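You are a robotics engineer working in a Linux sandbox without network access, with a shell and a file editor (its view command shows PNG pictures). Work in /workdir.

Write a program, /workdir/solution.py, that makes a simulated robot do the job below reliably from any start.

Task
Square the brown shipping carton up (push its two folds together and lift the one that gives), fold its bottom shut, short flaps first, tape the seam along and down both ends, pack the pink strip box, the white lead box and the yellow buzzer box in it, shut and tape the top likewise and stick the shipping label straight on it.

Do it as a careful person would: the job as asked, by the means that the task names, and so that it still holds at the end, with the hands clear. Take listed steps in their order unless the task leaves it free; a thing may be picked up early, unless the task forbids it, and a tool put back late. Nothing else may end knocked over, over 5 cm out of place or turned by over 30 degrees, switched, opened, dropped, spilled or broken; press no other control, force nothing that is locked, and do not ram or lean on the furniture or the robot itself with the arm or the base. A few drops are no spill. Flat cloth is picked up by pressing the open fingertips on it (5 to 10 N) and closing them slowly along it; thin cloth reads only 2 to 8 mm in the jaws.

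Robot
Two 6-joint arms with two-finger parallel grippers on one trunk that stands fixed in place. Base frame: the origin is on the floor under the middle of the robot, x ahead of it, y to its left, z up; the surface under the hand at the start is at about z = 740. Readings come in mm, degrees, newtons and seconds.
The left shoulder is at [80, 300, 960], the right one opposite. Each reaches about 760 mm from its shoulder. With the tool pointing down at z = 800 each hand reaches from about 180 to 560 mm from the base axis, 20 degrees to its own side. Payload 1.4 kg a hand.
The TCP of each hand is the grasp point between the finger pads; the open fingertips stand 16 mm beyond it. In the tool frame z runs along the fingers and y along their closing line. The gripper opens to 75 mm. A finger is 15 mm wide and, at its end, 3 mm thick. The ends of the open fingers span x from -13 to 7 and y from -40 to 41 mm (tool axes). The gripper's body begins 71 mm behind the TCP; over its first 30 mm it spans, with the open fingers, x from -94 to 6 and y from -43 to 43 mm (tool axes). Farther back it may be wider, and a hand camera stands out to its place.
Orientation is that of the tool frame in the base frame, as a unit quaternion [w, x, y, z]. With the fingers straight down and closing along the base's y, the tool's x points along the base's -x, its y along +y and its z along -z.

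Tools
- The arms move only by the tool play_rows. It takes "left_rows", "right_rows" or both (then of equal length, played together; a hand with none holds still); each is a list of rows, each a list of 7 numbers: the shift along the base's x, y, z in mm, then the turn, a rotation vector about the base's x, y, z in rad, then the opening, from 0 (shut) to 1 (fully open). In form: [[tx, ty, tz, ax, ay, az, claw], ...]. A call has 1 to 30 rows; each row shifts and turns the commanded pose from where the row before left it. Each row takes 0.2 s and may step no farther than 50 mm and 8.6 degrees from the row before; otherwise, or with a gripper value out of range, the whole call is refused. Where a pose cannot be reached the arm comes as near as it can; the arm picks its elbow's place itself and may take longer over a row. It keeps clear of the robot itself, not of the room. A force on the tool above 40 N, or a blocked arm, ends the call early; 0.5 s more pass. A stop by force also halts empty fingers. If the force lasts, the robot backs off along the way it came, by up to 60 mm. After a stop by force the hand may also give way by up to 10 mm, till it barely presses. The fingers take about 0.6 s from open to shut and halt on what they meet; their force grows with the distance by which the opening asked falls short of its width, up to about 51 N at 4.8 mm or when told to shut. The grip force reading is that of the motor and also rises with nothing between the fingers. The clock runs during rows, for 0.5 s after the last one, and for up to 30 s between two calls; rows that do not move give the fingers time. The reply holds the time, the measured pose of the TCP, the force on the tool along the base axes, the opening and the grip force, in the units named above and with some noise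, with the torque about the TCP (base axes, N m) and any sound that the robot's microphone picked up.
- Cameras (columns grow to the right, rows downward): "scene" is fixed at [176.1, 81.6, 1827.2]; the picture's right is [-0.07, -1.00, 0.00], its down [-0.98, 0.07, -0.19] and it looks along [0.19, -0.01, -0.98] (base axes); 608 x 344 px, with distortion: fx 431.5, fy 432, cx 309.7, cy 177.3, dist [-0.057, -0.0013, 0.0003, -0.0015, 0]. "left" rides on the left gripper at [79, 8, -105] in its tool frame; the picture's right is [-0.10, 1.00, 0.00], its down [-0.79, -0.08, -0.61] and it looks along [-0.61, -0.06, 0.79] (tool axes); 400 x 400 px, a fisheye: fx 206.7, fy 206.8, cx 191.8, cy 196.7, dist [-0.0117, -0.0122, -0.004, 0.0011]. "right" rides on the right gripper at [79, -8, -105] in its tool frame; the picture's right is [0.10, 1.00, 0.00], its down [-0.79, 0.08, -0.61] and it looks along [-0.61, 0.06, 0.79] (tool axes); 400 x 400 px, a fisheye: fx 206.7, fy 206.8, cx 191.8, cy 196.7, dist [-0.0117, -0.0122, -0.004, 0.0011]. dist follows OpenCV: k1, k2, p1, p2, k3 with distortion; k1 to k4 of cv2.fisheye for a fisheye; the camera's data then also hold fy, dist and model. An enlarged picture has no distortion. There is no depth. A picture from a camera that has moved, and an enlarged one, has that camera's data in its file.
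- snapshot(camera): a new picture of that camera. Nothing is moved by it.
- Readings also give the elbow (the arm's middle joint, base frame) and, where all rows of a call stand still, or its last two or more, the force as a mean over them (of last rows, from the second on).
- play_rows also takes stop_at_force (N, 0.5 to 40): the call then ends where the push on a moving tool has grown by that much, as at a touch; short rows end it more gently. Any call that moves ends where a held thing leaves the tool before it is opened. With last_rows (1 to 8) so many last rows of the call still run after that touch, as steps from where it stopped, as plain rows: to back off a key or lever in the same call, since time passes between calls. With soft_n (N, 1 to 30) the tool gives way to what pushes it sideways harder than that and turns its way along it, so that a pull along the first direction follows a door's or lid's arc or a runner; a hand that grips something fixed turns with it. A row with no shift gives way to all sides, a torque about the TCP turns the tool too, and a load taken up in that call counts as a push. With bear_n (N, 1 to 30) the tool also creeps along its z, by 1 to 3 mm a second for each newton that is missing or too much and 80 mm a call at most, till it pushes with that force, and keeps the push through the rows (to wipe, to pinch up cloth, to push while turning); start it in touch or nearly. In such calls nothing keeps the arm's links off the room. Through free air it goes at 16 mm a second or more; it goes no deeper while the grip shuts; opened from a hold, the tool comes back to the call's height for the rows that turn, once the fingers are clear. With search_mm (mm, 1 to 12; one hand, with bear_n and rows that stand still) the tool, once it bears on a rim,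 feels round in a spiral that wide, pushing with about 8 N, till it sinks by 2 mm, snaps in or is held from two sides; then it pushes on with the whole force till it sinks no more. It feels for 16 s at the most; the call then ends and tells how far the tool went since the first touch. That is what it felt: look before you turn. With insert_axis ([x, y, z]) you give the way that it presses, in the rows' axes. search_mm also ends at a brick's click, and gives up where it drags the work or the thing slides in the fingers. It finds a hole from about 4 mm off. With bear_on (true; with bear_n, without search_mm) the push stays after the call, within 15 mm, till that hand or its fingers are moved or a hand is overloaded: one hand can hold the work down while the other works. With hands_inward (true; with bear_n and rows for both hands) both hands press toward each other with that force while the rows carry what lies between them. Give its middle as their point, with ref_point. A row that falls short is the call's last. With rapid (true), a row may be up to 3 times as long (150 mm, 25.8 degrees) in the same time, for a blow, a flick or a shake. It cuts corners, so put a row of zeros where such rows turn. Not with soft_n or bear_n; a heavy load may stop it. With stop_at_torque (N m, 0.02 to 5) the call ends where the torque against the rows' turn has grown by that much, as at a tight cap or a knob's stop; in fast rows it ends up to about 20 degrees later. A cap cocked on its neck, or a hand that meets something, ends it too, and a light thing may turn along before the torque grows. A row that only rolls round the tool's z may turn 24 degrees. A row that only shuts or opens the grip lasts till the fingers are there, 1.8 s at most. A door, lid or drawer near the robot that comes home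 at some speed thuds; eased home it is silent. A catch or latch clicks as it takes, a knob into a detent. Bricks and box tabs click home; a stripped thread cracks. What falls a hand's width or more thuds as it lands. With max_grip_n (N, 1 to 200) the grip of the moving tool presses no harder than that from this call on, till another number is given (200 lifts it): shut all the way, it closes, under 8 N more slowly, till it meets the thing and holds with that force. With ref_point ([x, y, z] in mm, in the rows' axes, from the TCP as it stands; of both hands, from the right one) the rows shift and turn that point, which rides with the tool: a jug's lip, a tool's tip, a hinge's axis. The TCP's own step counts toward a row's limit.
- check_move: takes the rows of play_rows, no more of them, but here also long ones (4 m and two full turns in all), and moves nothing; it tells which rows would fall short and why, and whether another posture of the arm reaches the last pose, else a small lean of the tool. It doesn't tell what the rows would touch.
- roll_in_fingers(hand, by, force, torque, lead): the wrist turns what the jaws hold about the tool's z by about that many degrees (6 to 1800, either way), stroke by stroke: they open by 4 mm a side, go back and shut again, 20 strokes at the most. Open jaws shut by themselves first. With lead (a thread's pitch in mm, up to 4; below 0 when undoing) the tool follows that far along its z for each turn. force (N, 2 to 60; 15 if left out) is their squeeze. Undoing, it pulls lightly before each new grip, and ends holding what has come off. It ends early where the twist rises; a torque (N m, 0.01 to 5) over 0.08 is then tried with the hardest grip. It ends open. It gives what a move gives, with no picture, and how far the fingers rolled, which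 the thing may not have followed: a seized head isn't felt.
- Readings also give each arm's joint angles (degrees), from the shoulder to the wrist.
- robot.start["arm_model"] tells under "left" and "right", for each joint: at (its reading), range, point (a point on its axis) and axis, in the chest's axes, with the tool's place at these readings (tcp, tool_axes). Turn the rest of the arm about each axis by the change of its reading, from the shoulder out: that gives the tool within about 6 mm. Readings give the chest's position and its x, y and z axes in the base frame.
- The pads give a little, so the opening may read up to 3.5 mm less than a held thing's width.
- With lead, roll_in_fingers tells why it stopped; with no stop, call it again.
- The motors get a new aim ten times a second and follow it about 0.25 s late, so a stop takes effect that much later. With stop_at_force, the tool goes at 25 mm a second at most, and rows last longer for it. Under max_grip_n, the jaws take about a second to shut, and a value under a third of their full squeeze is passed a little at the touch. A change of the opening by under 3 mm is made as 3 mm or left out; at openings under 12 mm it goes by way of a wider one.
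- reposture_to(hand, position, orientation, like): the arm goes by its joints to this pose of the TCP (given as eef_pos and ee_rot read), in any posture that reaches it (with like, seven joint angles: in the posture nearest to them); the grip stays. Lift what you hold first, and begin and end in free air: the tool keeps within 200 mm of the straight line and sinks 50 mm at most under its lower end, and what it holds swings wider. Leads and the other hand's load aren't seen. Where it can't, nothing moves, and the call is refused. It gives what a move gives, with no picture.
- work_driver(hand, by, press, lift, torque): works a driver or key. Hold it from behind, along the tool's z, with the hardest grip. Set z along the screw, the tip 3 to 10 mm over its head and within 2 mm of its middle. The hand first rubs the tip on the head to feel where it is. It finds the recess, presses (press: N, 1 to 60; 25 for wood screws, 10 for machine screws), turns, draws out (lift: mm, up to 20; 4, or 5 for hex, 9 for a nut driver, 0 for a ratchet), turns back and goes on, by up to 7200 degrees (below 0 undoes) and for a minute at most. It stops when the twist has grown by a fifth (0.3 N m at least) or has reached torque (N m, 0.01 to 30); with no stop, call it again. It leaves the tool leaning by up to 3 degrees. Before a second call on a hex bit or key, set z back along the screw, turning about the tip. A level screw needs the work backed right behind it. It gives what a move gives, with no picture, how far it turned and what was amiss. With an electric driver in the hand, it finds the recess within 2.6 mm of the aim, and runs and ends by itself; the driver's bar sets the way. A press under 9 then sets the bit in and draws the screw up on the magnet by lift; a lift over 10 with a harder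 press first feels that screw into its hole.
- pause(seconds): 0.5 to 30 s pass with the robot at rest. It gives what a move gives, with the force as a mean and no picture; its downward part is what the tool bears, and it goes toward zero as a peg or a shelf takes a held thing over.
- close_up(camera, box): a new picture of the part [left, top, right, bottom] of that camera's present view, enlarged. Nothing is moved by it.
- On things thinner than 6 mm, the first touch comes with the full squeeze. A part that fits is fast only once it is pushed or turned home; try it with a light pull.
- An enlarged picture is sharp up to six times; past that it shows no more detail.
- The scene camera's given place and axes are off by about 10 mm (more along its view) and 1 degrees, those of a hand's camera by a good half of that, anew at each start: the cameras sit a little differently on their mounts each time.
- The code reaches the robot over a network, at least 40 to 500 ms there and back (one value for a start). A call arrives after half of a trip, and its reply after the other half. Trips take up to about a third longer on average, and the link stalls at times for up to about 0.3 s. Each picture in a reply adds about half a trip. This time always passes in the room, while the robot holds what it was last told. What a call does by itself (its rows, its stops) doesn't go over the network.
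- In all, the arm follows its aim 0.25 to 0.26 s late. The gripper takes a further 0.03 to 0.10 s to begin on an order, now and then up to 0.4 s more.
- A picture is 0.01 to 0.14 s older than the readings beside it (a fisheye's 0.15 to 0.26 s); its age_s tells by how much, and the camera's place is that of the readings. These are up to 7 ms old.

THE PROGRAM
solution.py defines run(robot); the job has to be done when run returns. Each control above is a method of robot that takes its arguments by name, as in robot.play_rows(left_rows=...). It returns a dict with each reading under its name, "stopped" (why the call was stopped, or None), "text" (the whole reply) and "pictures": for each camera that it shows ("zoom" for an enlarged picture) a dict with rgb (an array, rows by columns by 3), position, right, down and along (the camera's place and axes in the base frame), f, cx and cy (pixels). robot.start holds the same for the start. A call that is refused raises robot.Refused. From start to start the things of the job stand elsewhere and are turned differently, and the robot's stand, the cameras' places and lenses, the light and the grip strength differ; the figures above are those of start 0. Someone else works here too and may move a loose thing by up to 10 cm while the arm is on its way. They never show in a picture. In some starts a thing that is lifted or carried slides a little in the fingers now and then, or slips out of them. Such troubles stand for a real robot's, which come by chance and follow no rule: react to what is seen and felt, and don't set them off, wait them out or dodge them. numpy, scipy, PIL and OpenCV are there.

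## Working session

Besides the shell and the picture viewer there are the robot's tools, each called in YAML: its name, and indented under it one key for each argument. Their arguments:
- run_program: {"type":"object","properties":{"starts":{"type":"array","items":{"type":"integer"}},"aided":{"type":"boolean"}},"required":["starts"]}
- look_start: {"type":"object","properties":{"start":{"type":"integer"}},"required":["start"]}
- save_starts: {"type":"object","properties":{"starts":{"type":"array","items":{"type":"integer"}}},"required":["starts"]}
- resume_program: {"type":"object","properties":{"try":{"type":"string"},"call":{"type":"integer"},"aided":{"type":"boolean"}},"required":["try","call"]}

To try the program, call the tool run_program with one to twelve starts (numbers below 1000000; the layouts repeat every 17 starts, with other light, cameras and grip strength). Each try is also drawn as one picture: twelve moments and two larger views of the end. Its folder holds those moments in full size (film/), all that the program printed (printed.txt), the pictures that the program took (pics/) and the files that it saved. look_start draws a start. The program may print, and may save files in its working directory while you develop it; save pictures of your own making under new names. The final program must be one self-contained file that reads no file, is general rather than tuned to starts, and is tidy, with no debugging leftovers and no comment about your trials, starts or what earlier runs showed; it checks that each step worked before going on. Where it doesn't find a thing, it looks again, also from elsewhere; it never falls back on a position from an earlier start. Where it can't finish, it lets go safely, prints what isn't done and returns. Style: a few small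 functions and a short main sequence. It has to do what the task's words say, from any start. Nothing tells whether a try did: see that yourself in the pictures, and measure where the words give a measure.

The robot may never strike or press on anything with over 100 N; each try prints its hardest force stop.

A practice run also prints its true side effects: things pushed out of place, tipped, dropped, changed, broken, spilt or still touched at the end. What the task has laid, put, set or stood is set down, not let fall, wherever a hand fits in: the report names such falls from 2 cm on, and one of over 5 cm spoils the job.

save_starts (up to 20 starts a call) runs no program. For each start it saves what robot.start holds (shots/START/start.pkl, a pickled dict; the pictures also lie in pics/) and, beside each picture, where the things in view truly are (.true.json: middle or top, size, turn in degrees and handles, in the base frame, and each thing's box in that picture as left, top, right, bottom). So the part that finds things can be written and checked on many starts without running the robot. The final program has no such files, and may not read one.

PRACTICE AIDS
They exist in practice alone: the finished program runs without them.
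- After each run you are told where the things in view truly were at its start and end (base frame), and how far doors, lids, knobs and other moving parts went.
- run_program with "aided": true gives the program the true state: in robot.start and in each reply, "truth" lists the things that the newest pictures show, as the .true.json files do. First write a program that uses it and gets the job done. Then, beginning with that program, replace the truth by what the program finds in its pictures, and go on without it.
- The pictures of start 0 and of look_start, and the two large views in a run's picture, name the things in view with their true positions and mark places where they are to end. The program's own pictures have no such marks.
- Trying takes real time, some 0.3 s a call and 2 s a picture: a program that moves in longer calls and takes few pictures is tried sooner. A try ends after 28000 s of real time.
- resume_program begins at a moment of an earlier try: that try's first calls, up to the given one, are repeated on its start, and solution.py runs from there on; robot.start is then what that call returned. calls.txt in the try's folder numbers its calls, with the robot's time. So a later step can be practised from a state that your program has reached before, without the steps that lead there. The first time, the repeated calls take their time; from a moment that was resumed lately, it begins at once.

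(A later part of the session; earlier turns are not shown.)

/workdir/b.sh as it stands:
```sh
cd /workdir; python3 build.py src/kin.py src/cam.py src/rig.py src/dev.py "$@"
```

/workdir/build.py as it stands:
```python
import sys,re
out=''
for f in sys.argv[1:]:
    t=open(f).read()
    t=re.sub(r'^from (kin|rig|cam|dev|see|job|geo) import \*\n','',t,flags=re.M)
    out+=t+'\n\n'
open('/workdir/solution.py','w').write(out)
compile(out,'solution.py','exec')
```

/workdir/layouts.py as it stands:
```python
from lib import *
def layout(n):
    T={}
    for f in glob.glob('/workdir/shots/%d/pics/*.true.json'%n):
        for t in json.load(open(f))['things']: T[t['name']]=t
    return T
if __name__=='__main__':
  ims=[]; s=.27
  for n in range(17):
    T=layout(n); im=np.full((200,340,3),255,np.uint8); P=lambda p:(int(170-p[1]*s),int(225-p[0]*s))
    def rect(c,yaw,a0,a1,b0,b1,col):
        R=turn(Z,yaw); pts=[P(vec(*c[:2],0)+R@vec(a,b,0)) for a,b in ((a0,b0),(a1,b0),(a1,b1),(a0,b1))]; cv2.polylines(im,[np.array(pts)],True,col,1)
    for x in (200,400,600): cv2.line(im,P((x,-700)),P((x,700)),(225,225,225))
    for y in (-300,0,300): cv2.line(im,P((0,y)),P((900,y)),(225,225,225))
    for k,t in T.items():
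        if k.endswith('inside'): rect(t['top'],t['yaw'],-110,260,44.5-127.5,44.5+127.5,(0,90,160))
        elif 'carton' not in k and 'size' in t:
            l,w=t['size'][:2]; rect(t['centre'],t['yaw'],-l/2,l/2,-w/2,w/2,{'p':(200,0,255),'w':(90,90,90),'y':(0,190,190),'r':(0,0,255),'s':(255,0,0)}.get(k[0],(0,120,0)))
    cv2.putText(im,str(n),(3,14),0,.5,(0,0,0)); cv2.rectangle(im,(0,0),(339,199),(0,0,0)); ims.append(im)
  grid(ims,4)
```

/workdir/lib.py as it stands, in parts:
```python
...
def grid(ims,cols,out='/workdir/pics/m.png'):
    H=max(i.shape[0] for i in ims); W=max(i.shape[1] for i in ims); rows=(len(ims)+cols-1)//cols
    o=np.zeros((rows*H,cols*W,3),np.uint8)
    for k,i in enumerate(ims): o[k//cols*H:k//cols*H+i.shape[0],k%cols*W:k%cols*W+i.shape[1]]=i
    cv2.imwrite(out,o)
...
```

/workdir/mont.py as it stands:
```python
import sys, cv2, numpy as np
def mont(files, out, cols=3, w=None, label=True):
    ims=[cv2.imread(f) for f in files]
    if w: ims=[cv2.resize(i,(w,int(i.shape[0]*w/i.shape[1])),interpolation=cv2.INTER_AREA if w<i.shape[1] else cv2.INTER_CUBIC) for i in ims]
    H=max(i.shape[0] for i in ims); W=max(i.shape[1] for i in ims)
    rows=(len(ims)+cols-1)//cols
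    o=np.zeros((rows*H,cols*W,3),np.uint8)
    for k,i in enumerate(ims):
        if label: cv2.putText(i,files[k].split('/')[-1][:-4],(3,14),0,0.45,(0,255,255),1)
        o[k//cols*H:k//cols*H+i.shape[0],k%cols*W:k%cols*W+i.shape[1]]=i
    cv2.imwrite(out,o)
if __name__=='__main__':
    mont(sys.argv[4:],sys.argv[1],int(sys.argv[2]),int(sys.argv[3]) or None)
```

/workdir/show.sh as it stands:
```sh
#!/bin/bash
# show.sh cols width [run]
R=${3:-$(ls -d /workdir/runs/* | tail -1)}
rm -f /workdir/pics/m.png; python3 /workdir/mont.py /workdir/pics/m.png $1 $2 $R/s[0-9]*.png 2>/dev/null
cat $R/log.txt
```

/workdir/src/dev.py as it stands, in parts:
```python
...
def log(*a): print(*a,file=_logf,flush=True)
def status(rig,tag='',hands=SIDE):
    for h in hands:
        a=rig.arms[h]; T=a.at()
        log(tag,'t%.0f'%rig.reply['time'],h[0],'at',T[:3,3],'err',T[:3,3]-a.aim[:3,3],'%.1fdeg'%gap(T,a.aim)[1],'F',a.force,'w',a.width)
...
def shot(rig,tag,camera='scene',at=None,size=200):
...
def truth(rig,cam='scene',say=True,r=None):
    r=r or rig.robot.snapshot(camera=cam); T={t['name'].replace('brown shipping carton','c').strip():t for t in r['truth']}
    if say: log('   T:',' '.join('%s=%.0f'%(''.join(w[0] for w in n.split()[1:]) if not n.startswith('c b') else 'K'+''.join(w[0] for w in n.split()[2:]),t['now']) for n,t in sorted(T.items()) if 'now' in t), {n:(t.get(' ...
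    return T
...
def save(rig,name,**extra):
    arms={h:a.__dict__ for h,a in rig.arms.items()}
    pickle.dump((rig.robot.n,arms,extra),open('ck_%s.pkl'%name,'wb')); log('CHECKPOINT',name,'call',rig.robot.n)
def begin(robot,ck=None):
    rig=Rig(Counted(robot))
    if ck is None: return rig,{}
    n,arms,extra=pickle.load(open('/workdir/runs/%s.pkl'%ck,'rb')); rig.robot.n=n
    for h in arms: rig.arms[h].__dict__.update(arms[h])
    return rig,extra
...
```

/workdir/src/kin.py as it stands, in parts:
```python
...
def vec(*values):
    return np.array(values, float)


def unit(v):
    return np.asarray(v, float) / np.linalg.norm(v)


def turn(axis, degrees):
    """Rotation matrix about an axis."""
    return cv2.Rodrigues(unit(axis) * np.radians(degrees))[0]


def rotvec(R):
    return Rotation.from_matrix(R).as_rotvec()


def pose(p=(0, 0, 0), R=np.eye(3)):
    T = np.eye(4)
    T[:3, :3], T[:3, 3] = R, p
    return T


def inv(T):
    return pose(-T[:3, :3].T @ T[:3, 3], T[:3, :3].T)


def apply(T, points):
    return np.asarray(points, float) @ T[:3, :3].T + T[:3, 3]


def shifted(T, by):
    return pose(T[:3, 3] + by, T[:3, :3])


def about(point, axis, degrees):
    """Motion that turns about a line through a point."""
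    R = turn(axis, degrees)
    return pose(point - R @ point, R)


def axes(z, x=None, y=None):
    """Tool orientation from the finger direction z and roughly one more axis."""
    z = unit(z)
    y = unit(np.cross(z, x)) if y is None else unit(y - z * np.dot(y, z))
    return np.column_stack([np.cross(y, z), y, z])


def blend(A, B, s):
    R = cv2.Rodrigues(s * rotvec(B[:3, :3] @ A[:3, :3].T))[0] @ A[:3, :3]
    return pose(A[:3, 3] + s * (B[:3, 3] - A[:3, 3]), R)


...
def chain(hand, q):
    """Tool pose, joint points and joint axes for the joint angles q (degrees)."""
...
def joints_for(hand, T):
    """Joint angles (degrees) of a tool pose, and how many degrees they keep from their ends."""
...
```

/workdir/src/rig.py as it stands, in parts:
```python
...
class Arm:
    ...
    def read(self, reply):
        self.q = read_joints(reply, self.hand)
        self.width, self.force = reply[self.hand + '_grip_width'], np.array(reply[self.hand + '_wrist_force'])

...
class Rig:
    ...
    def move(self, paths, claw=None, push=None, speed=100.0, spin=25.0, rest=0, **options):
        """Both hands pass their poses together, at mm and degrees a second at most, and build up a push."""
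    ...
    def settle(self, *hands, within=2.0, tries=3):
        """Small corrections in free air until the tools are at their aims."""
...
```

View /workdir/pics/m.png

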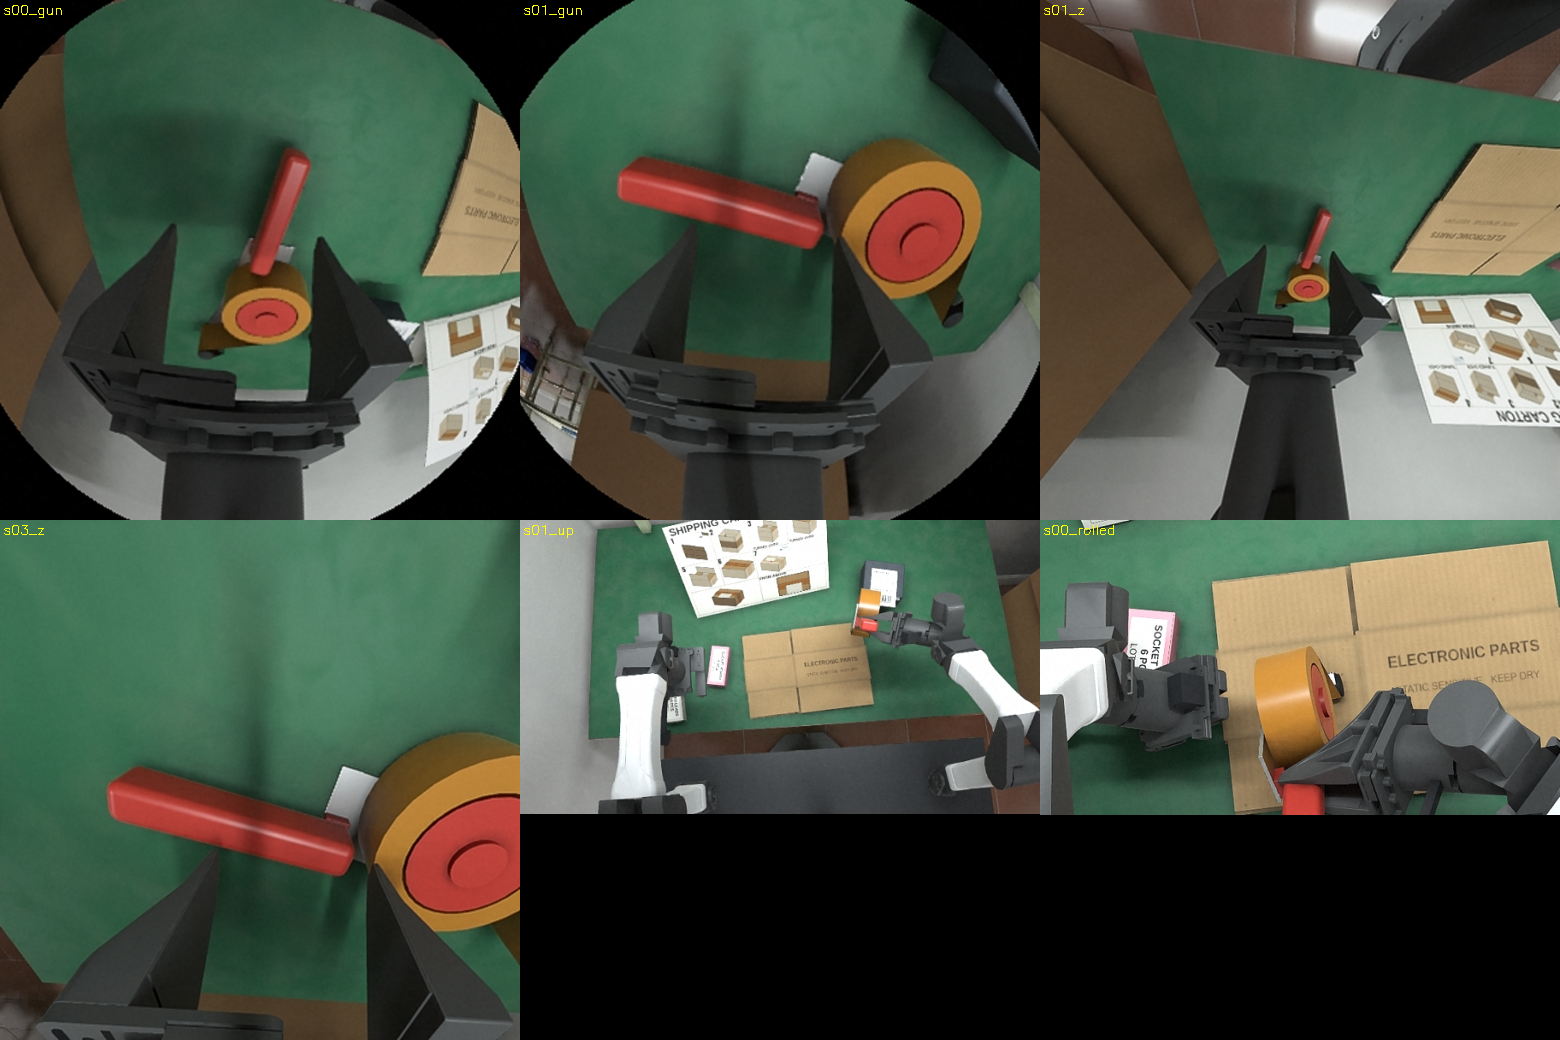

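```bash
cd /workdir && cat > t1.py <<'E'
from lib import *
import itertools
def margin(h,T): return joints_for(h,T)[1]
for xc,yc in ((390,10),(390,80),(430,10),(430,80),(430,-60)):
    C=pose((xc,yc,740),turn(Z,-90)); u,v=C[:3,0],C[:3,1]
    for up in (120,190):
      row=[]
      for b in (0,15,30,45,60,75):
        best=None
        for g in range(0,70,5):
            gg,bb=np.radians([g,b]); f=v*np.cos(gg)-Z*np.sin(gg)
            p=apply(C,(up,-50.5,94))-f*52
            z=f*np.cos(bb)-u*np.sin(bb); x=u*np.cos(bb)+f*np.sin(bb)
            T=pose(p,axes(z,x=x))
            if margin('right',T)>4 and margin('right',shifted(T,-40*v-15*Z))>2: best=g;break
        row.append(best)
      print(xc,yc,up,row)
E
python3 t1.py
```

```text
390 10 120 [10, 20, 45, 55, 60, 60]
390 10 190 [20, 45, 55, 55, 55, None]
390 80 120 [5, 15, 20, 30, 50, 55]
390 80 190 [10, 20, 45, 55, 60, 60]
430 10 120 [10, 20, 35, 45, 50, 45]
430 10 190 [20, 40, 50, 50, 50, None]
430 80 120 [5, 15, 20, 30, 40, 50]
430 80 190 [10, 20, 35, 45, 50, 45]
430 -60 120 [20, 40, 50, 50, 50, None]
430 -60 190 [45, 50, 50, 45, None, 0]
```

```bash
cd /workdir && python3 - <<'E'
from layouts import *
for n in range(17):
  T=layout(n); s='%2d'%n
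  for k,t in sorted(T.items()):
    if 'carton' not in k or k.endswith('inside'): s+=' | %s %s %d'%(k.split()[0][:3] if 'tape' not in k else 'GUN', ','.join('%d'%a for a in t.get('centre',t.get('top'))[:2]),t['yaw'])
  print(s)
E
python3 - <<'E'
import cv2,glob
from lib import *
ims=[cv2.imread('/workdir/shots/%d/pics/000_scene.png'%n) for n in (1,2,4,7,8,11,13,14,16)]
grid(ims,3)
E
```

```text
 0 | bro 348,84 -87 | pin 420,270 171 | shi 613,-229 -101 | whi 317,406 -175 | yel 477,471 65
 1 | bro 370,24 -85 | lab 562,-281 -85 | pin 407,228 -69 | shi 536,-283 -85 | whi 398,392 -108 | yel 522,283 -89
 2 | bro 414,-21 -72 | pin 428,278 28 | shi 652,-299 -115 | whi 602,291 30 | yel 696,48 9
 3 | bro 432,-14 -68 | pin 478,205 -170 | shi 712,-279 -95 | whi 465,385 92 | yel 602,216 -68
 4 | bro 307,-36 -93 | lab 525,-332 -99 | pin 332,260 -99 | shi 500,-328 -99 | whi 472,308 -8 | yel 512,147 146
 5 | bro 352,-106 -99 | lea 729,-122 -95 | pin 435,65 8 | shi 565,-440 -95 | whi 459,279 76 | yel 647,211 -174
 6 | pin 410,195 -4 | shi 605,-350 -90 | whi 444,337 -58 | yel 650,171 -48
 7 | bro 259,68 -70 | lab 550,-333 -85 | pin 428,331 -49 | GUN 381,-492 3 | shi 524,-335 -85 | whi 260,283 -154 | yel 570,-63 -151
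 8 | bro 451,-77 -121 | pin 443,120 -47 | GUN 483,-482 0 | shi 688,-386 -82 | whi 483,330 63 | yel 647,233 43
 9 | bro 295,-24 -94 | pin 303,176 -9 | shi 544,-361 -96 | whi 240,327 -108 | yel 400,366 80
10 | bro 401,-2 -76 | pin 524,225 -31 | GUN 464,-455 13 | shi 695,-282 -94 | whi 431,377 -73 | yel 580,341 -178
11 | bro 325,-5 -90 | lab 531,-350 -90 | lea 719,-30 -90 | pin 435,272 74 | shi 505,-350 -90 | whi 253,295 25 | yel 550,146 58
12 | bro 368,3 -93 | lab 630,-332 -83 | pin 338,217 178 | shi 605,-335 -83 | whi 453,308 11 | yel 617,151 -45
13 | bro 217,-88 -80 | lab 567,-397 -66 | pin 332,186 36 | GUN 323,-478 3 | shi 543,-408 -66 | whi 229,336 129 | yel 455,149 -12
14 | bro 320,-107 -83 | lab 617,-393 -115 | lea 726,-84 -93 | pin 557,-39 89 | GUN 479,-562 4 | shi 594,-382 -115 | whi 389,237 34 | yel 328,114 42
15 | bro 311,31 -122 | lab 486,-293 -90 | lea 694,-5 -87 | pin 366,252 144 | shi 460,-293 -90 | whi 220,367 -120 | yel 423,382 95
16 | bro 403,-188 -177 | lab 481,-450 -90 | lea 669,-130 -90 | pin 240,113 -9 | GUN 344,-576 10 | shi 455,-450 -90 | whi 399,237 1 | yel 512,153 44
```

View /workdir/pics/m.png

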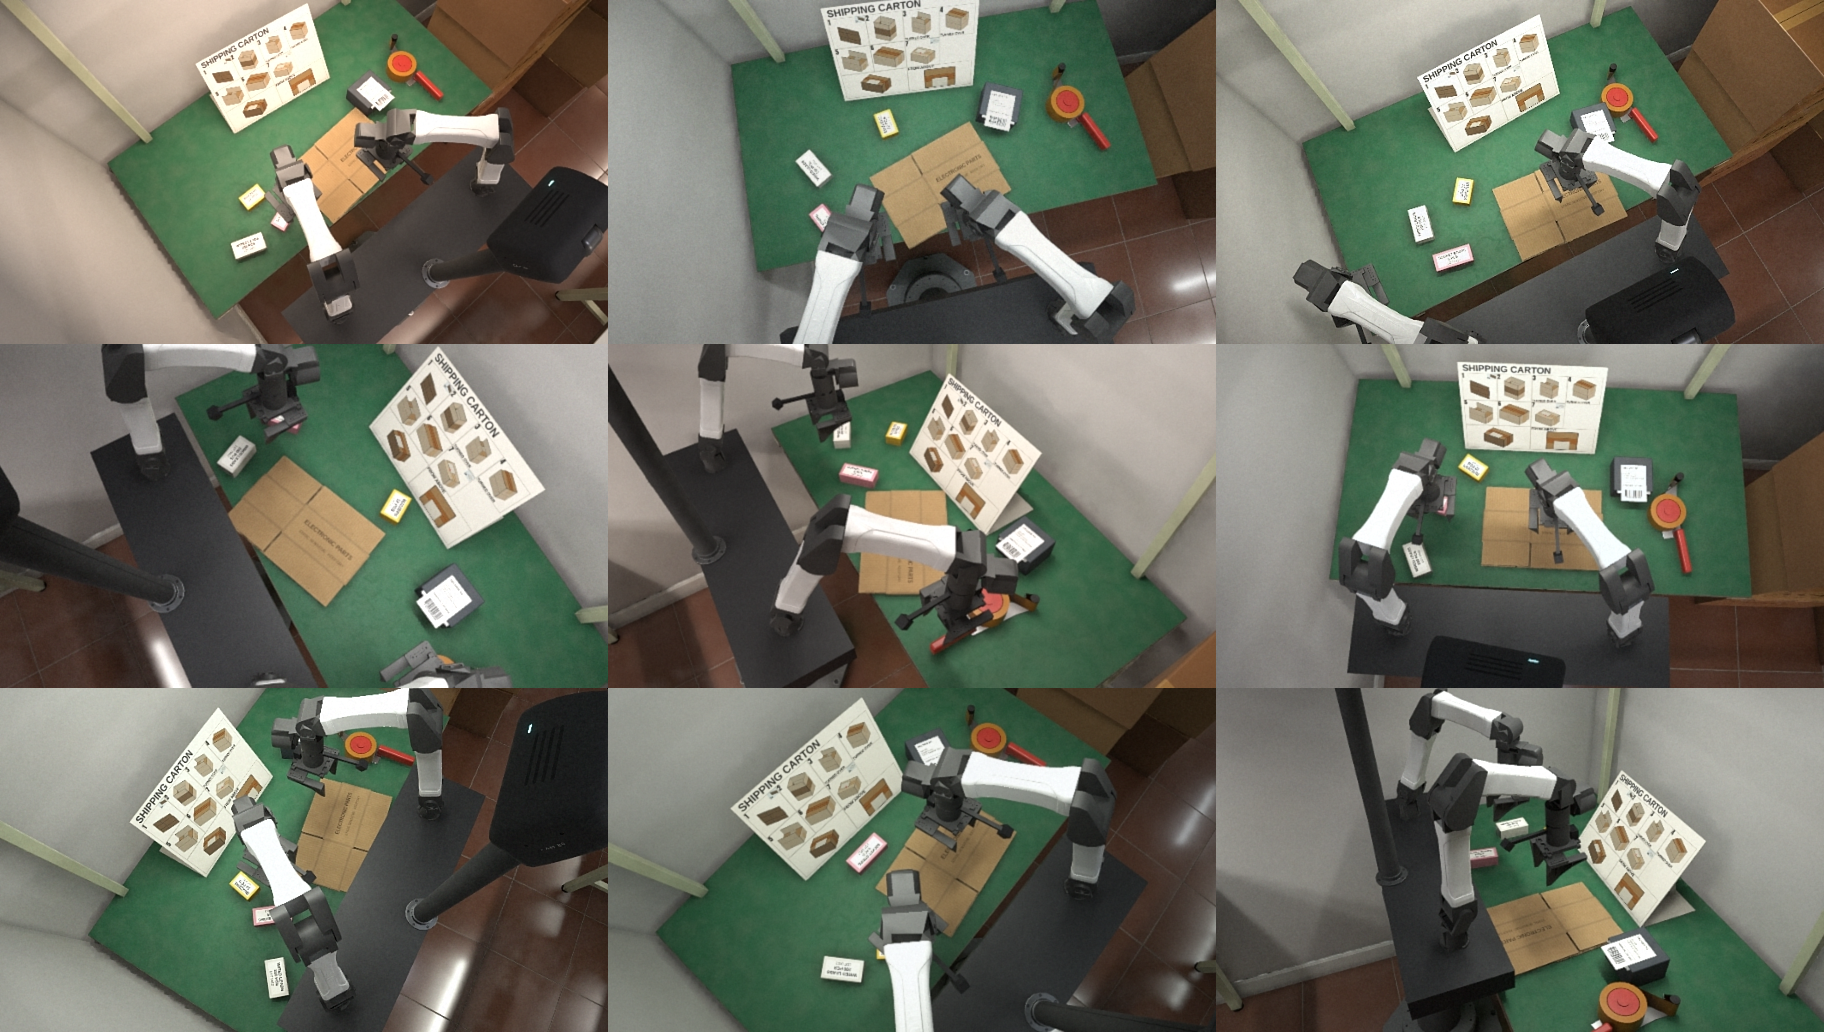

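```bash
cd /workdir && grep -n "check_move" -B2 -A4 src/*.py | head -50; grep -rh "check\|fall short\|robot itself" runs/*/log.txt | sort | uniq -c | sort -rn | head -8 | cut -c1-400; cat runs/018_start0/log.txt | tail -12
```

```text
src/exp6.py-10-        for s in np.linspace(0,1,9)[1:]:
src/exp6.py-11-            B=chain('left',q0+s*(q-q0))[0]; rows.append(np.r_[B[:3,3]-prev[:3,3],rotvec(B[:3,:3]@prev[:3,:3].T),1].tolist()); prev=B
src/exp6.py:12:        try: r=robot.check_move(left_rows=rows)
src/exp6.py-13-        except robot.Refused as e: log(e); continue
src/exp6.py-14-        out.append((q0,q,r['text']))
src/exp6.py-15-    pickle.dump(out,open('chk.pkl','wb'))
   at 45 bB=24 lW=84   
 t39 l at [290.7  20.1 887.8] err [-7.9 -0.8  9.1] 1.8deg F [-2.2  1.9  7.8] w 0.0
   released bB=9 lW=84   
   10s bB=9 lW=84   
   at 90 bB=60 lW=82 rB=-8   
 t54 l at [307.5  24.2 861.2] err [-18.5   1.5   1.8] 4.4deg F [-7.3  2.   9.6] w 0.0
   released bB=29 lW=83 rB=-2   
   10s bB=29 lW=83 rB=-2   
   at 115 bB=59 lW=81 rB=-10 [417.0, 20.0, 742.0] -93.0 0
 t70 l at [329.4  34.2 851.5] err [-15.4  10.1  -8.7] 4.6deg F [-3.4  0.8  6.8] w 0.0
   released bB=31 lW=81 rB=-3   
   10s bB=31 lW=81 rB=-3 rW=81   
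```

```bash
cd /workdir && cat >> src/dev.py <<'E'
def can(rig,h,poses):
    prev=rig.arms[h].sent; rows=[]
    for B in poses: rows.append(np.r_[B[:3,3]-prev[:3,3],rotvec(B[:3,:3]@prev[:3,:3].T),1].tolist()); prev=B
    return rig.robot.check_move(**{h+'_rows':rows})['text']
def alltruth(rig):
    T={}
    for c in ('scene','left','right'):
        T.update(truth(rig,c,False))
        if 'c front bottom flap' in T and 'c back bottom flap' in T and 'c left wall' in T and 'c front top flap' in T and 'c back top flap' in T: break
    return T
def cframe(T):
    """front wall frame (u, v, w), back wall frame"""
    out=[]
    for s,sg in (('front',-1),('back',1)):
        b,t=T['c %s bottom flap'%s],T['c %s top flap'%s]; u=unit(sg*vec(*b['axis'])); v=vec(*t['pivot'])-vec(*b['pivot']); v=unit(v-u*(u@v))
        out.append(pose((vec(*t['pivot'])+vec(*b['pivot']))/2,np.column_stack([u,v,np.cross(u,v)])))
    return out
def dump(T,F):
    for k,t in sorted(T.items()):
        if k.startswith('c ') and 'pivot' in t: log('  ',k,'piv',apply(inv(F),t['pivot']),'cen',apply(inv(F),t['centre']),t['now'])
E
cat > src/e13.py <<'E'
def run(robot):
    rig,ex=begin(robot,'018_start0/ck_sq'); L,R=rig.arms['left'],rig.arms['right']
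    T=alltruth(rig); F,B=cframe(T); dump(T,F); u,v=F[:3,0],F[:3,1]
    rig.move({'right':shifted(R.aim,15*u+40*Z),'left':shifted(L.aim,-20*u+10*Z)},push={'left':0*Z,'right':0*Z},speed=40)
    rig.move({'right':shifted(R.aim,60*u+20*Z),'left':shifted(L.aim,-60*u+150*Z)})
    T=alltruth(rig); F,B=cframe(T); dump(T,F); log(F,B); u,v=B[:3,0],B[:3,1]
    save(rig,'relaxed')
    def pinch(up,g,b):
        gg,bb=np.radians([g,b]); f=v*np.cos(gg)-Z*np.sin(gg)
        return pose(apply(B,(up,-50.5,0))-f*52,axes(f*np.cos(bb)-u*np.sin(bb),x=u*np.cos(bb)+f*np.sin(bb)))
    for up in (-60,0,50):
      for g,b in ((20,0),(30,0),(40,0),(50,0),(30,15),(40,15),(50,15),(40,30),(50,30),(55,45)):
        P=shifted(pinch(up,g,b),-15*v)
        if R.margin(P)>1:
            q0,q1=joints_for('right',R.sent)[0],joints_for('right',P)[0]
            log(up,g,b,q1,can(rig,'right',[shifted(chain('right',q0+s*(q1-q0))[0],(1-s)*60*X) for s in np.linspace(0,1,6)[1:]])[:230])
E
./b.sh src/e13.py
```

```text
(no output)
```

resume_program:
  try: "018_start0"
  call: 20
  aided: true

```text
start 0: the program crashed; ended at 32 s after 3 calls; force stops 0; side effects: ship carton right is still touched; ship carton back is still touched; ship carton left is still touched; picture: runs/036_start0/film.png
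truly, at the start (base frame, mm): pink strip box middle [420.0, 270.0, 758.0], turned 171.0 degrees; brown shipping carton inside top [348.0, 84.0, 818.0], turned -87.0 degrees; white lead box middle [317.0, 406.0, 759.0], turned -175.0 degrees; yellow buzzer box middle [477.0, 471.0, 757.0], turned 65.0 degrees; shipping label middle [613.0, -229.0, 815.0], turned -101.0 degrees; brown shipping carton back bottom flap middle [311.0, -68.0, 751.0], turned to 0.0 degrees (shut 90.0, open 0.0); brown shipping carton front bottom flap middle [303.0, 81.0, 742.0], turned to 0.0 degrees (shut 90.0, open 0.0); brown shipping carton left bottom flap middle [306.0, 117.0, 748.0], turned to 0.0 degrees (shut 90.0, open 0.0); brown shipping carton back wall middle [400.0, -64.0, 751.0], turned to 178.0 degrees (shut 90.0, open 0.0); brown shipping carton left wall middle [390.0, 121.0, 748.0], turned to 2.0 degrees (shut 90.0, open 0.0); brown shipping carton back top flap middle [489.0, -59.0, 751.0], turned to 0.0 degrees (shut 90.0, open 0.0); brown shipping carton front top flap middle [481.0, 91.0, 742.0], turned to 0.0 degrees (shut 90.0, open 0.0); brown shipping carton left top flap middle [475.0, 126.0, 748.0], turned to 0.0 degrees (shut 90.0, open 0.0)
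truly, at the end (base frame, mm): brown shipping carton middle [390.0, 10.0, 743.0], turned -83.0 degrees; pink strip box middle [420.0, 270.0, 758.0], turned 171.0 degrees; white lead box middle [317.0, 406.0, 759.0], turned -175.0 degrees; yellow buzzer box middle [477.0, 471.0, 757.0], turned 65.0 degrees; shipping label middle [613.0, -229.0, 815.0], turned -101.0 degrees; brown shipping carton left wall middle [377.0, 116.0, 821.0], turned to 86.8 degrees (shut 90.0, open 0.0); brown shipping carton right wall middle [404.0, -106.0, 818.0], turned to 86.8 degrees (shut 90.0, open 0.0); brown shipping carton left bottom flap middle [293.0, 106.0, 821.0], turned to 0.0 degrees (shut 90.0, open 0.0); brown shipping carton right top flap middle [489.0, -95.0, 818.0], turned to -0.0 degrees (shut 90.0, open 0.0); brown shipping carton left top flap middle [461.0, 127.0, 821.0], turned to 0.0 degrees (shut 90.0, open 0.0); brown shipping carton right bottom flap middle [320.0, -116.0, 818.0], turned to -0.0 degrees (shut 90.0, open 0.0); brown shipping carton back wall middle [391.0, 0.0, 896.0], turned to 93.2 degrees (shut 90.0, open 0.0); brown shipping carton front bottom flap middle [302.0, -1.0, 743.0], turned to 0.0 degrees (shut 90.0, open 0.0); brown shipping carton back top flap middle [479.0, 11.0, 896.0], turned to 0.0 degrees (shut 90.0, open 0.0); brown shipping carton back bottom flap middle [303.0, -10.0, 896.0], turned to 0.0 degrees (shut 90.0, open 0.0); label feeder middle [638.0, -234.0, 777.0], turned -101.0 degrees
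truly, parts that move: brown shipping carton back bottom flap turns from 90 (shut) to 0 (open) degrees: 0 at the start, 0 to 0 on the way, 0 at the end; brown shipping carton front bottom flap turns from 90 (shut) to 0 (open) degrees: 0 at the start, 0 to 0 on the way, 0 at the end; brown shipping carton left bottom flap turns from 90 (shut) to 0 (open) degrees: 0 at the start, 0 to 0 on the way, 0 at the end; brown shipping carton back wall turns from 90 (shut) to 0 (open) degrees: 178 at the start, 93.2 to 178 on the way, 93.2 at the end; brown shipping carton left wall turns from 90 (shut) to 0 (open) degrees: 2 at the start, 2 to 86.8 on the way, 86.8 at the end; brown shipping carton back top flap turns from 90 (shut) to 0 (open) degrees: 0 at the start, 0 to 0 on the way, 0 at the end; brown shipping carton front top flap turns from 90 (shut) to 0 (open) degrees: 0 at the start, 0 to 0 on the way, 0 at the end; brown shipping carton left top flap turns from 90 (shut) to 0 (open) degrees: 0 at the start, 0 to 0 on the way, 0 at the end
Traceback (most recent call last):
  File "solution.py", line 423, in run
    T=alltruth(rig); F,B=cframe(T); dump(T,F); u,v=F[:3,0],F[:3,1]
                         ~~~~~~^^^
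  File "solution.py", line 413, in cframe
    b,t=T['c %s bottom flap'%s],T['c %s top flap'%s]; u=unit(sg*vec(*b['axis'])); v=vec(*t['pivot'])-vec(*b['pivot']); v=unit(v-u*(u@v))
                                ~^^^^^^^^^^^^^^^^^^^
KeyError: 'c front top flap'
```

```bash
cd /workdir && cat $(ls -d runs/* | tail -1)/log.txt | cut -c1-260
```

```text
(no output)
```

```bash
cd /workdir && python3 - <<'E'
s=open('src/dev.py').read(); s=s[:s.index('def alltruth')]
s+='''def cparts(th):
    c,s=np.cos(np.radians(th)),np.sin(np.radians(th)); P={}
    for n,p,h in (('front',(-75*c,-75*s-2),50.5),('back',(75*c,75*s+2),50.5),('left',(-110-2*s,2*c),46.5),('right',(110+2*s,-2*c),46.5)):
        P['c %s wall'%n if n!='front' else 'c']=('centre',vec(p[0],0,p[1]))
        P['c %s bottom flap'%n]=('pivot',vec(p[0],-h,p[1])); P['c %s top flap'%n]=('pivot',vec(p[0],h,p[1]))
    return P
def ctruth(rig,tag='',say=True):
    """true carton frame (centre; u, v, w), wall angle, things"""
    T={}
    for c in ('scene','left','right'):
        T.update(truth(rig,c,False))
        if sum(k.startswith('c ') for k in T)>=7: break
    th=next((T[k]['now'] if k!='c back wall' else 180-T[k]['now'] for k in ('c left wall','c right wall','c back wall') if k in T),90)
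    P=cparts(th); ks=[k for k in P if k in T]; A=[P[k][1] for k in ks]; B=[vec(*T[k][P[k][0]]) for k in ks]; a,b=np.mean(A,0),np.mean(B,0)
    A=[p-a for p in A]; B=[p-b for p in B]
    for k in ks:
        if 'flap' in k and k.split()[1] in('front','back'):
            A.append(X*60*(1 if k in('c back bottom flap','c front top flap') else -1)); B.append(60*vec(*T[k]['axis']))
    R=Rotation.align_vectors(np.array(B),np.array(A))[0].as_matrix(); K=pose(b-R@a,R)
    if say:
        s=' '.join('%s%s=%.0f'%(n.split()[1][0],n.split()[2][0].upper(),t['now']) for n,t in sorted(T.items()) if 'flap' in n and abs(t['now'])>1)
        log('  ',tag,'th=%.0f'%th,s,'| c',K[:3,3],'yaw %.1f'%np.degrees(np.arctan2(R[1,0],R[0,0])),'uz %.2f'%R[2,0],'v',np.array2string(R[:,1],precision=2),[(n,t) for n,t in T.items() if 'tape' in n and 'gun' not in n] or '')
    return K,th,T
'''
open('src/dev.py','w').write(s)
s=open('src/e13.py').read()
s=s.replace("T=alltruth(rig); F,B=cframe(T); dump(T,F); u,v=F[:3,0],F[:3,1]","K,th,T=ctruth(rig); u,v=K[:3,0],K[:3,1]").replace("T=alltruth(rig); F,B=cframe(T); dump(T,F); log(F,B); u,v=B[:3,0],B[:3,1]","K,th,T=ctruth(rig); u,v=K[:3,0],K[:3,1]; B=K@pose(cparts(th)['c back wall'][1])")
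open('src/e13.py','w').write(s)
E
./b.sh src/e13.py
```

```text
(no output)
```

resume_program:
  try: "018_start0"
  call: 20
  aided: true

```text
start 0: the program ran to its end; ended at 38 s after 32 calls; force stops 0; side effects: none; picture: runs/037_start0/film.png
truly, at the start (base frame, mm): pink strip box middle [420.0, 270.0, 758.0], turned 171.0 degrees; brown shipping carton inside top [348.0, 84.0, 818.0], turned -87.0 degrees; white lead box middle [317.0, 406.0, 759.0], turned -175.0 degrees; yellow buzzer box middle [477.0, 471.0, 757.0], turned 65.0 degrees; shipping label middle [613.0, -229.0, 815.0], turned -101.0 degrees; brown shipping carton back bottom flap middle [311.0, -68.0, 751.0], turned to 0.0 degrees (shut 90.0, open 0.0); brown shipping carton front bottom flap middle [303.0, 81.0, 742.0], turned to 0.0 degrees (shut 90.0, open 0.0); brown shipping carton left bottom flap middle [306.0, 117.0, 748.0], turned to 0.0 degrees (shut 90.0, open 0.0); brown shipping carton back wall middle [400.0, -64.0, 751.0], turned to 178.0 degrees (shut 90.0, open 0.0); brown shipping carton left wall middle [390.0, 121.0, 748.0], turned to 2.0 degrees (shut 90.0, open 0.0); brown shipping carton back top flap middle [489.0, -59.0, 751.0], turned to 0.0 degrees (shut 90.0, open 0.0); brown shipping carton front top flap middle [481.0, 91.0, 742.0], turned to 0.0 degrees (shut 90.0, open 0.0); brown shipping carton left top flap middle [475.0, 126.0, 748.0], turned to 0.0 degrees (shut 90.0, open 0.0)
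truly, at the end (base frame, mm): brown shipping carton middle [387.0, 24.0, 742.0], turned -83.0 degrees; pink strip box middle [420.0, 270.0, 758.0], turned 171.0 degrees; brown shipping carton inside top [343.0, 18.0, 818.0], turned -83.0 degrees; white lead box middle [317.0, 406.0, 759.0], turned -175.0 degrees; yellow buzzer box middle [477.0, 471.0, 757.0], turned 65.0 degrees; shipping label middle [613.0, -229.0, 815.0], turned -101.0 degrees; brown shipping carton back wall middle [404.0, -106.0, 819.0], turned to 150.8 degrees (shut 90.0, open 0.0); brown shipping carton right wall middle [409.0, -151.0, 779.0], turned to 29.2 degrees (shut 90.0, open 0.0); brown shipping carton back top flap middle [492.0, -95.0, 819.0], turned to 0.0 degrees (shut 90.0, open 0.0); brown shipping carton left wall middle [381.0, 69.0, 782.0], turned to 29.2 degrees (shut 90.0, open 0.0); brown shipping carton back bottom flap middle [316.0, -117.0, 819.0], turned to 0.0 degrees (shut 90.0, open 0.0); brown shipping carton right top flap middle [494.0, -140.0, 779.0], turned to -0.0 degrees (shut 90.0, open 0.0); brown shipping carton right bottom flap middle [325.0, -162.0, 779.0], turned to -0.0 degrees (shut 90.0, open 0.0); brown shipping carton left bottom flap middle [297.0, 58.0, 782.0], turned to 0.0 degrees (shut 90.0, open 0.0); brown shipping carton left top flap middle [465.0, 80.0, 782.0], turned to 0.0 degrees (shut 90.0, open 0.0); brown shipping carton front bottom flap middle [299.0, 13.0, 742.0], turned to 0.3 degrees (shut 90.0, open 0.0)
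truly, parts that move: brown shipping carton back bottom flap turns from 90 (shut) to 0 (open) degrees: 0 at the start, 0 to 0 on the way, 0 at the end; brown shipping carton front bottom flap turns from 90 (shut) to 0 (open) degrees: 0 at the start, 0 to 0.3 on the way, 0.3 at the end; brown shipping carton left bottom flap turns from 90 (shut) to 0 (open) degrees: 0 at the start, 0 to 0 on the way, 0 at the end; brown shipping carton back wall turns from 90 (shut) to 0 (open) degrees: 178 at the start, 93.4 to 178 on the way, 150.8 at the end; brown shipping carton left wall turns from 90 (shut) to 0 (open) degrees: 2 at the start, 2 to 86.6 on the way, 29.2 at the end; brown shipping carton back top flap turns from 90 (shut) to 0 (open) degrees: 0 at the start, 0 to 0 on the way, 0 at the end; brown shipping carton front top flap turns from 90 (shut) to 0 (open) degrees: 0 at the start, 0 to 0.3 on the way, 0.3 at the end; brown shipping carton left top flap turns from 90 (shut) to 0 (open) degrees: 0 at the start, 0 to 0 on the way, 0 at the end
```

```bash
cd /workdir && cat $(ls -d runs/* | tail -1)/log.txt | cut -c1-260
```

```text
    th=87  | c [390.7   5.  819.5] yaw -83.0 uz -0.01 v [ 0.99  0.12 -0.  ] 
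    th=29  | c [395.3 -41.  780.5] yaw -82.7 uz 0.00 v [ 0.99  0.13 -0.  ] 
CHECKPOINT relaxed call 25
-60 20 0 [ 76.7  29.5 148.4 -41.9 -61.6 -47.7] right hand would fall short: row 5 (row 5: the arm would meet the robot's body; short by 16.0 mm and 4.0 degrees; no clear posture reaches the last pose from here; it does with the tool turned by [-5.0, 10.0, -10.
-60 30 0 [ 73.6  19.8 144.4 -19.  -52.5 -41.3] every row is in reach
-60 40 0 [ 69.6  14.4 138.8  -2.2 -42.7 -39.3] every row is in reach
-60 50 0 [ 65.   12.5 131.8  11.6 -32.9 -39.5] every row is in reach
-60 30 15 [ 70.3  15.5 158.5 -45.6 -38.9 -55.1] every row is in reach
-60 40 15 [ 65.7   6.1 152.6 -23.1 -29.6 -51. ] every row is in reach
-60 50 15 [ 60.5   2.8 144.8  -5.6 -20.  -49.3] every row is in reach
-60 40 30 [ 58.2   2.4 163.2 -40.9 -11.5 -59.4] every row is in reach
-60 50 30 [ 53.   -3.1 155.1 -20.4  -2.8 -56.7] every row is in reach
-60 55 45 [ 40.8  -3.8 157.8 -25.4  21.4 -61. ] every row is in reach
0 20 0 [ 71.1  28.1 162.6 -61.2 -57.5 -55.2] right hand would fall short: row 5 (row 5: the arm would meet the robot's body; short by 15.0 mm and 3.0 degrees; no clear posture reaches the last pose from here; it does with the tool turned by [-5.0, 10.0, -10.0]
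0 30 0 [ 67.4  12.7 158.7 -32.2 -48.7 -49.1] every row is in reach
0 40 0 [ 62.8   4.8 152.3 -11.1 -39.1 -47. ] every row is in reach
0 50 0 [ 57.7   2.4 144.4   5.1 -29.7 -47.3] every row is in reach
0 30 15 [ 61.8  10.3 171.  -56.6 -32.  -61.4] every row is in reach
0 40 15 [ 56.4  -3.8 164.1 -27.8 -23.  -58.2] every row is in reach
0 50 15 [ 50.9  -7.6 155.1  -7.8 -13.9 -57.1] every row is in reach
0 40 30 [ 45.3  -7.4 172.4 -41.2  -0.8 -66.7] every row is in reach
0 50 30 [ 40.3 -13.  162.8 -17.8   6.6 -65.2] every row is in reach
0 55 45 [ 26.  -11.  161.8 -17.2  32.6 -71.9] every row is in reach
50 20 0 [ 63.7  33.3 173.1 -83.  -51.5 -62.8] right hand would fall short: row 5 (row 5: the arm would meet the robot's body; short by 18.0 mm and 3.0 degrees; no clear posture reaches the last pose from here; it does with the tool turned by [-5.0, 10.0, -10.0
50 30 0 [ 59.5   8.  169.6 -44.3 -43.2 -57.3] every row is in reach
50 40 0 [ 54.4  -3.6 162.3 -17.7 -34.1 -55.4] every row is in reach
50 50 0 [ 49.1  -6.1 153.3   0.8 -25.4 -55.6] every row is in reach
50 40 15 [ 44.8 -13.1 171.8 -28.8 -14.2 -66.3] every row is in reach
50 50 15 [ 39.5 -16.2 161.6  -7.3  -6.5 -65.8] every row is in reach
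50 50 30 [ 25.9 -20.1 166.3 -12.2  17.2 -75.2] every row is in reach
50 55 45 [ 11.2 -13.7 161.2  -5.5  42.6 -85.7] every row is in reach
```

```bash
cd /workdir && cat > t1.py <<'E'
from lib import *
def margin(h,T): return joints_for(h,T)[1]
for z in (970,990):
 for b in (0,15,30,45):
  for y in (-100,-40,20):
    bb=np.radians(b); u=-Y
    print(z,b,y,[int(margin('right',pose((x,y,z),axes(-Z*np.cos(bb)-u*np.sin(bb),x=u)))) for x in range(300,561,30)])
E
python3 t1.py
```

```text
970 0 -100 [12, 11, 8, 5, 1, -6, -26, -43, -62]
970 0 -40 [8, 6, 2, -2, -15, -32, -48, -66, -85]
970 0 20 [1, -3, -17, -29, -43, -59, -75, -93, -113]
970 15 -100 [23, 21, 19, 16, 13, 8, 0, -21, -40]
970 15 -40 [23, 20, 18, 14, 9, 1, -19, -37, -56]
970 15 20 [20, 17, 13, 7, -5, -22, -39, -57, -77]
970 30 -100 [33, 31, 29, 26, 23, 19, 13, 3, -19]
970 30 -40 [36, 34, 32, 28, 24, 19, 12, -7, -27]
970 30 20 [38, 35, 32, 28, 23, 15, -6, -25, -45]
970 45 -100 [42, 41, 39, 36, 33, 29, 24, 17, 5]
970 45 -40 [51, 49, 46, 43, 39, 34, 29, 21, -4]
970 45 20 [56, 53, 50, 47, 42, 37, 30, 17, -16]
990 0 -100 [8, 6, 4, 0, -4, -19, -35, -53, -72]
990 0 -40 [4, 1, -2, -9, -26, -41, -58, -75, -94]
990 0 20 [-4, -11, -27, -39, -53, -68, -85, -103, -122]
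990 15 -100 [18, 17, 14, 12, 8, 2, -13, -31, -50]
990 15 -40 [18, 16, 13, 9, 3, -12, -28, -46, -66]
990 15 20 [15, 12, 7, 0, -17, -32, -49, -67, -86]
990 30 -100 [28, 26, 24, 22, 18, 14, 7, -9, -28]
990 30 -40 [32, 30, 27, 24, 19, 14, 4, -17, -37]
990 30 20 [33, 30, 27, 23, 17, 8, -14, -32, -53]
990 45 -100 [38, 36, 34, 31, 28, 24, 19, 12, -7]
990 45 -40 [46, 44, 41, 38, 34, 30, 24, 15, -12]
990 45 20 [52, 49, 46, 42, 38, 32, 25, -3, -23]
```

```bash
cd /workdir && cat > src/stand.py <<'E'
def stand0(rig,K,th,goal,g=35,b=18,up=-10):
    L,R=rig.arms['left'],rig.arms['right']; u,v=K[:3,0],K[:3,1]
    B=K@pose(cparts(th)['c back wall'][1]); edge=apply(B,(up,-127.5,0)); far=apply(K,cparts(th)['c'][1]+(0,127.5,-2))
    gg,bb=np.radians([g,b]); f=v*np.cos(gg)-Z*np.sin(gg); n=v*np.sin(gg)+Z*np.cos(gg)
    Rt=axes(f*np.cos(bb)-u*np.sin(bb),x=u)
    P=lambda tilt,gap:pose(apply(about(far,u,-tilt),edge)+f*27+n*(gap/2-2),Rt)
    first=shifted(P(0,60),-8*Z)
    rig.move({'right':shifted(first,-45*v+30*Z)},claw={'right':60/75})
    rig.move({'right':shifted(first,-45*v)}); rig.settle('right')
    rig.move({'right':first},speed=50); rig.settle('right'); status(rig,'under',['right']); ctruth(rig,'under')
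    shot(rig,'under',at=(330,-80,830),size=200)
    rig.move({'right':P(1,60)},speed=40)
    rig.move({'right':P(3,34)},claw={'right':34/75},speed=50); ctruth(rig,'34')
    rig.move({'right':P(12,20)},claw={'right':20/75},speed=60); ctruth(rig,'20')
    rig.move({'right':P(22,4)},claw={'right':0},speed=60); K1,th,_=ctruth(rig,'0'); status(rig,'shut',['right'])
    # flap frame held: hinge at 50 mm along f
    Fh=pose(R.aim[:3,3]+f*50-u*up,np.column_stack([u,f,n]))
    H=inv(Fh)@R.aim
    G=goal@pose((0,-50.5,77))
    A=R.aim; Bq=shifted(G@H,14*Z)
    rig.move({'right':[shifted(blend(A,Bq,s),Z*45*np.sin(np.pi*s)) for s in np.linspace(0,1,7)[1:]]}); ctruth(rig,'hang'); status(rig,'hang',['right'])
    rig.move({'right':G@H},speed=30); rig.settle('right'); ctruth(rig,'down'); status(rig,'down',['right'])
    return H
def upended(x,y,yaw=-90,z=867.5):
    u=turn(Z,yaw)@X; return pose((x,y,z),np.column_stack([u,-Z,np.cross(u,-Z)]))
E
cat > src/e14.py <<'E'
def run(robot):
    rig,ex=begin(robot,'037_start0/ck_relaxed'); L,R=rig.arms['left'],rig.arms['right']
    K,th,T=ctruth(rig)
    H=stand0(rig,K,th,upended(365,-50)); save(rig,'stood',H=H)
    shot(rig,'stood',at=(360,0,900),size=250); shot(rig,'stood','right')
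E
./b.sh src/stand.py src/e14.py
```

```text
(no output)
```

resume_program:
  try: "037_start0"
  call: 25
  aided: true

```text
start 0: the program ran to its end; ended at 55 s after 21 calls; force stops 0; side effects: ship carton back bottom is still touched; picture: runs/038_start0/film.png
truly, at the start (base frame, mm): pink strip box middle [420.0, 270.0, 758.0], turned 171.0 degrees; brown shipping carton inside top [348.0, 84.0, 818.0], turned -87.0 degrees; white lead box middle [317.0, 406.0, 759.0], turned -175.0 degrees; yellow buzzer box middle [477.0, 471.0, 757.0], turned 65.0 degrees; shipping label middle [613.0, -229.0, 815.0], turned -101.0 degrees; brown shipping carton back bottom flap middle [311.0, -68.0, 751.0], turned to 0.0 degrees (shut 90.0, open 0.0); brown shipping carton front bottom flap middle [303.0, 81.0, 742.0], turned to 0.0 degrees (shut 90.0, open 0.0); brown shipping carton left bottom flap middle [306.0, 117.0, 748.0], turned to 0.0 degrees (shut 90.0, open 0.0); brown shipping carton back wall middle [400.0, -64.0, 751.0], turned to 178.0 degrees (shut 90.0, open 0.0); brown shipping carton left wall middle [390.0, 121.0, 748.0], turned to 2.0 degrees (shut 90.0, open 0.0); brown shipping carton back top flap middle [489.0, -59.0, 751.0], turned to 0.0 degrees (shut 90.0, open 0.0); brown shipping carton front top flap middle [481.0, 91.0, 742.0], turned to 0.0 degrees (shut 90.0, open 0.0); brown shipping carton left top flap middle [475.0, 126.0, 748.0], turned to 0.0 degrees (shut 90.0, open 0.0)
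truly, at the end (base frame, mm): brown shipping carton middle [356.0, 69.0, 868.0], turned -90.0 degrees; pink strip box middle [420.0, 270.0, 758.0], turned 171.0 degrees; brown shipping carton inside top [433.0, 70.0, 911.0], turned -90.0 degrees; white lead box middle [317.0, 406.0, 759.0], turned -175.0 degrees; yellow buzzer box middle [477.0, 471.0, 757.0], turned 65.0 degrees; shipping label middle [613.0, -229.0, 815.0], turned -101.0 degrees; brown shipping carton back bottom flap middle [453.0, -48.0, 957.0], turned to 1.5 degrees (shut 90.0, open 0.0); brown shipping carton right bottom flap middle [404.0, -100.0, 955.0], turned to -0.0 degrees (shut 90.0, open 0.0); brown shipping carton back wall middle [452.0, -49.0, 868.0], turned to 142.4 degrees (shut 90.0, open 0.0); brown shipping carton left bottom flap middle [406.0, 122.0, 951.0], turned to 0.0 degrees (shut 90.0, open 0.0); brown shipping carton left wall middle [405.0, 121.0, 866.0], turned to 37.6 degrees (shut 90.0, open 0.0); brown shipping carton right wall middle [403.0, -101.0, 870.0], turned to 37.6 degrees (shut 90.0, open 0.0); brown shipping carton front bottom flap middle [358.0, 70.0, 957.0], turned to 0.3 degrees (shut 90.0, open 0.0); brown shipping carton left top flap middle [404.0, 120.0, 781.0], turned to -1.3 degrees (shut 90.0, open 0.0); brown shipping carton back top flap middle [450.0, -51.0, 779.0], turned to -0.1 degrees (shut 90.0, open 0.0); brown shipping carton right top flap middle [401.0, -102.0, 785.0], turned to 0.9 degrees (shut 90.0, open 0.0)
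truly, parts that move: brown shipping carton back bottom flap turns from 90 (shut) to 0 (open) degrees: 0 at the start, -3.9 to 1.5 on the way, 1.5 at the end; brown shipping carton front bottom flap turns from 90 (shut) to 0 (open) degrees: 0 at the start, 0 to 0.3 on the way, 0.3 at the end; brown shipping carton left bottom flap turns from 90 (shut) to 0 (open) degrees: 0 at the start, 0 to 0 on the way, 0 at the end; brown shipping carton back wall turns from 90 (shut) to 0 (open) degrees: 178 at the start, 93.4 to 178 on the way, 142.4 at the end; brown shipping carton left wall turns from 90 (shut) to 0 (open) degrees: 2 at the start, 2 to 86.6 on the way, 37.6 at the end; brown shipping carton back top flap turns from 90 (shut) to 0 (open) degrees: 0 at the start, -0.1 to 0 on the way, -0.1 at the end; brown shipping carton front top flap turns from 90 (shut) to 0 (open) degrees: 0 at the start, 0 to 1.4 on the way, 1.4 at the end; brown shipping carton left top flap turns from 90 (shut) to 0 (open) degrees: 0 at the start, -1.3 to 0 on the way, -1.3 at the end
```

```bash
cd /workdir && ./show.sh 3 500 | cut -c1-260
```

```text
    th=29  | c [395.3 -40.9 780.5] yaw -82.7 uz 0.00 v [ 0.99  0.13 -0.  ] 
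STOP stopped in row 26 (right hand): the arm was blocked (arm near the robot's body); the commanded pose is now the measured one ['stops so far: 2, the hardest at 40 N', "stopped in row 26 (right hand): the arm was blocked (arm near the robot's body); the comm
STOP None ["right hand out of reach, approached as far as the arm can: row 1 (row 1: the arm would meet the robot's body; short by 13.0 mm and 3.0 degrees)", 'stops so far: 2, the hardest at 40 N']
STOP None ["right hand out of reach, approached as far as the arm can: row 1 (row 1: the arm would meet the robot's body; short by 10.0 mm and 2.0 degrees)", 'stops so far: 2, the hardest at 40 N']
under t43 r at [ 268.7 -125.3  838.3] err [0. 0. 0.] 0.0deg F [-1.  -0.3  4.2] w 60.0
   under th=28  | c [395.5 -41.8 779. ] yaw -82.7 uz -0.00 v [ 0.99  0.13 -0.  ] 
   34 th=31  | c [403.  -39.9 782.3] yaw -81.1 uz -0.00 v [ 0.99  0.15 -0.  ] 
STOP stopped in row 3 (right hand): the held thing left the tool; the commanded pose is now the measured one ['stops so far: 2, the hardest at 40 N', 'stopped in row 3 (right hand): the held thing left the tool; the commanded pose is now the measured one']
   20 th=30 bB=-3 | c [413.3 -35.9 801.9] yaw -82.1 uz -0.01 v [ 0.97  0.14 -0.18] 
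   0 th=21 bB=-4 lT=-1 | c [419.1 -27.6 824.7] yaw -82.4 uz -0.00 v [ 0.87  0.12 -0.48] 
shut t49 r at [347.4 -98.6 900.6] err [1.7 4.3 7.1] 2.0deg F [ 0.2  1.7 -3.3] w 2.8
   hang th=38 bB=-2 lT=-1 | c [412.6   7.2 875.3] yaw -89.4 uz 0.03 v [ 0.06 -0.03 -1.  ] 
hang t52 r at [452.6 -38.7 976.5] err [10.6  1.3 -5.6] 1.7deg F [-6.3 -2.6 -5. ] w 2.6
   down th=38 bB=2 lT=-1 | c [404.   10.  868.2] yaw -89.7 uz 0.02 v [-0.02 -0.02 -1.  ] 
down t54 r at [442.8 -39.5 966.6] err [ 0.8  0.6 -1.4] 0.9deg F [6.1 3.4 3.7] w 2.6
CHECKPOINT stood call 43
```

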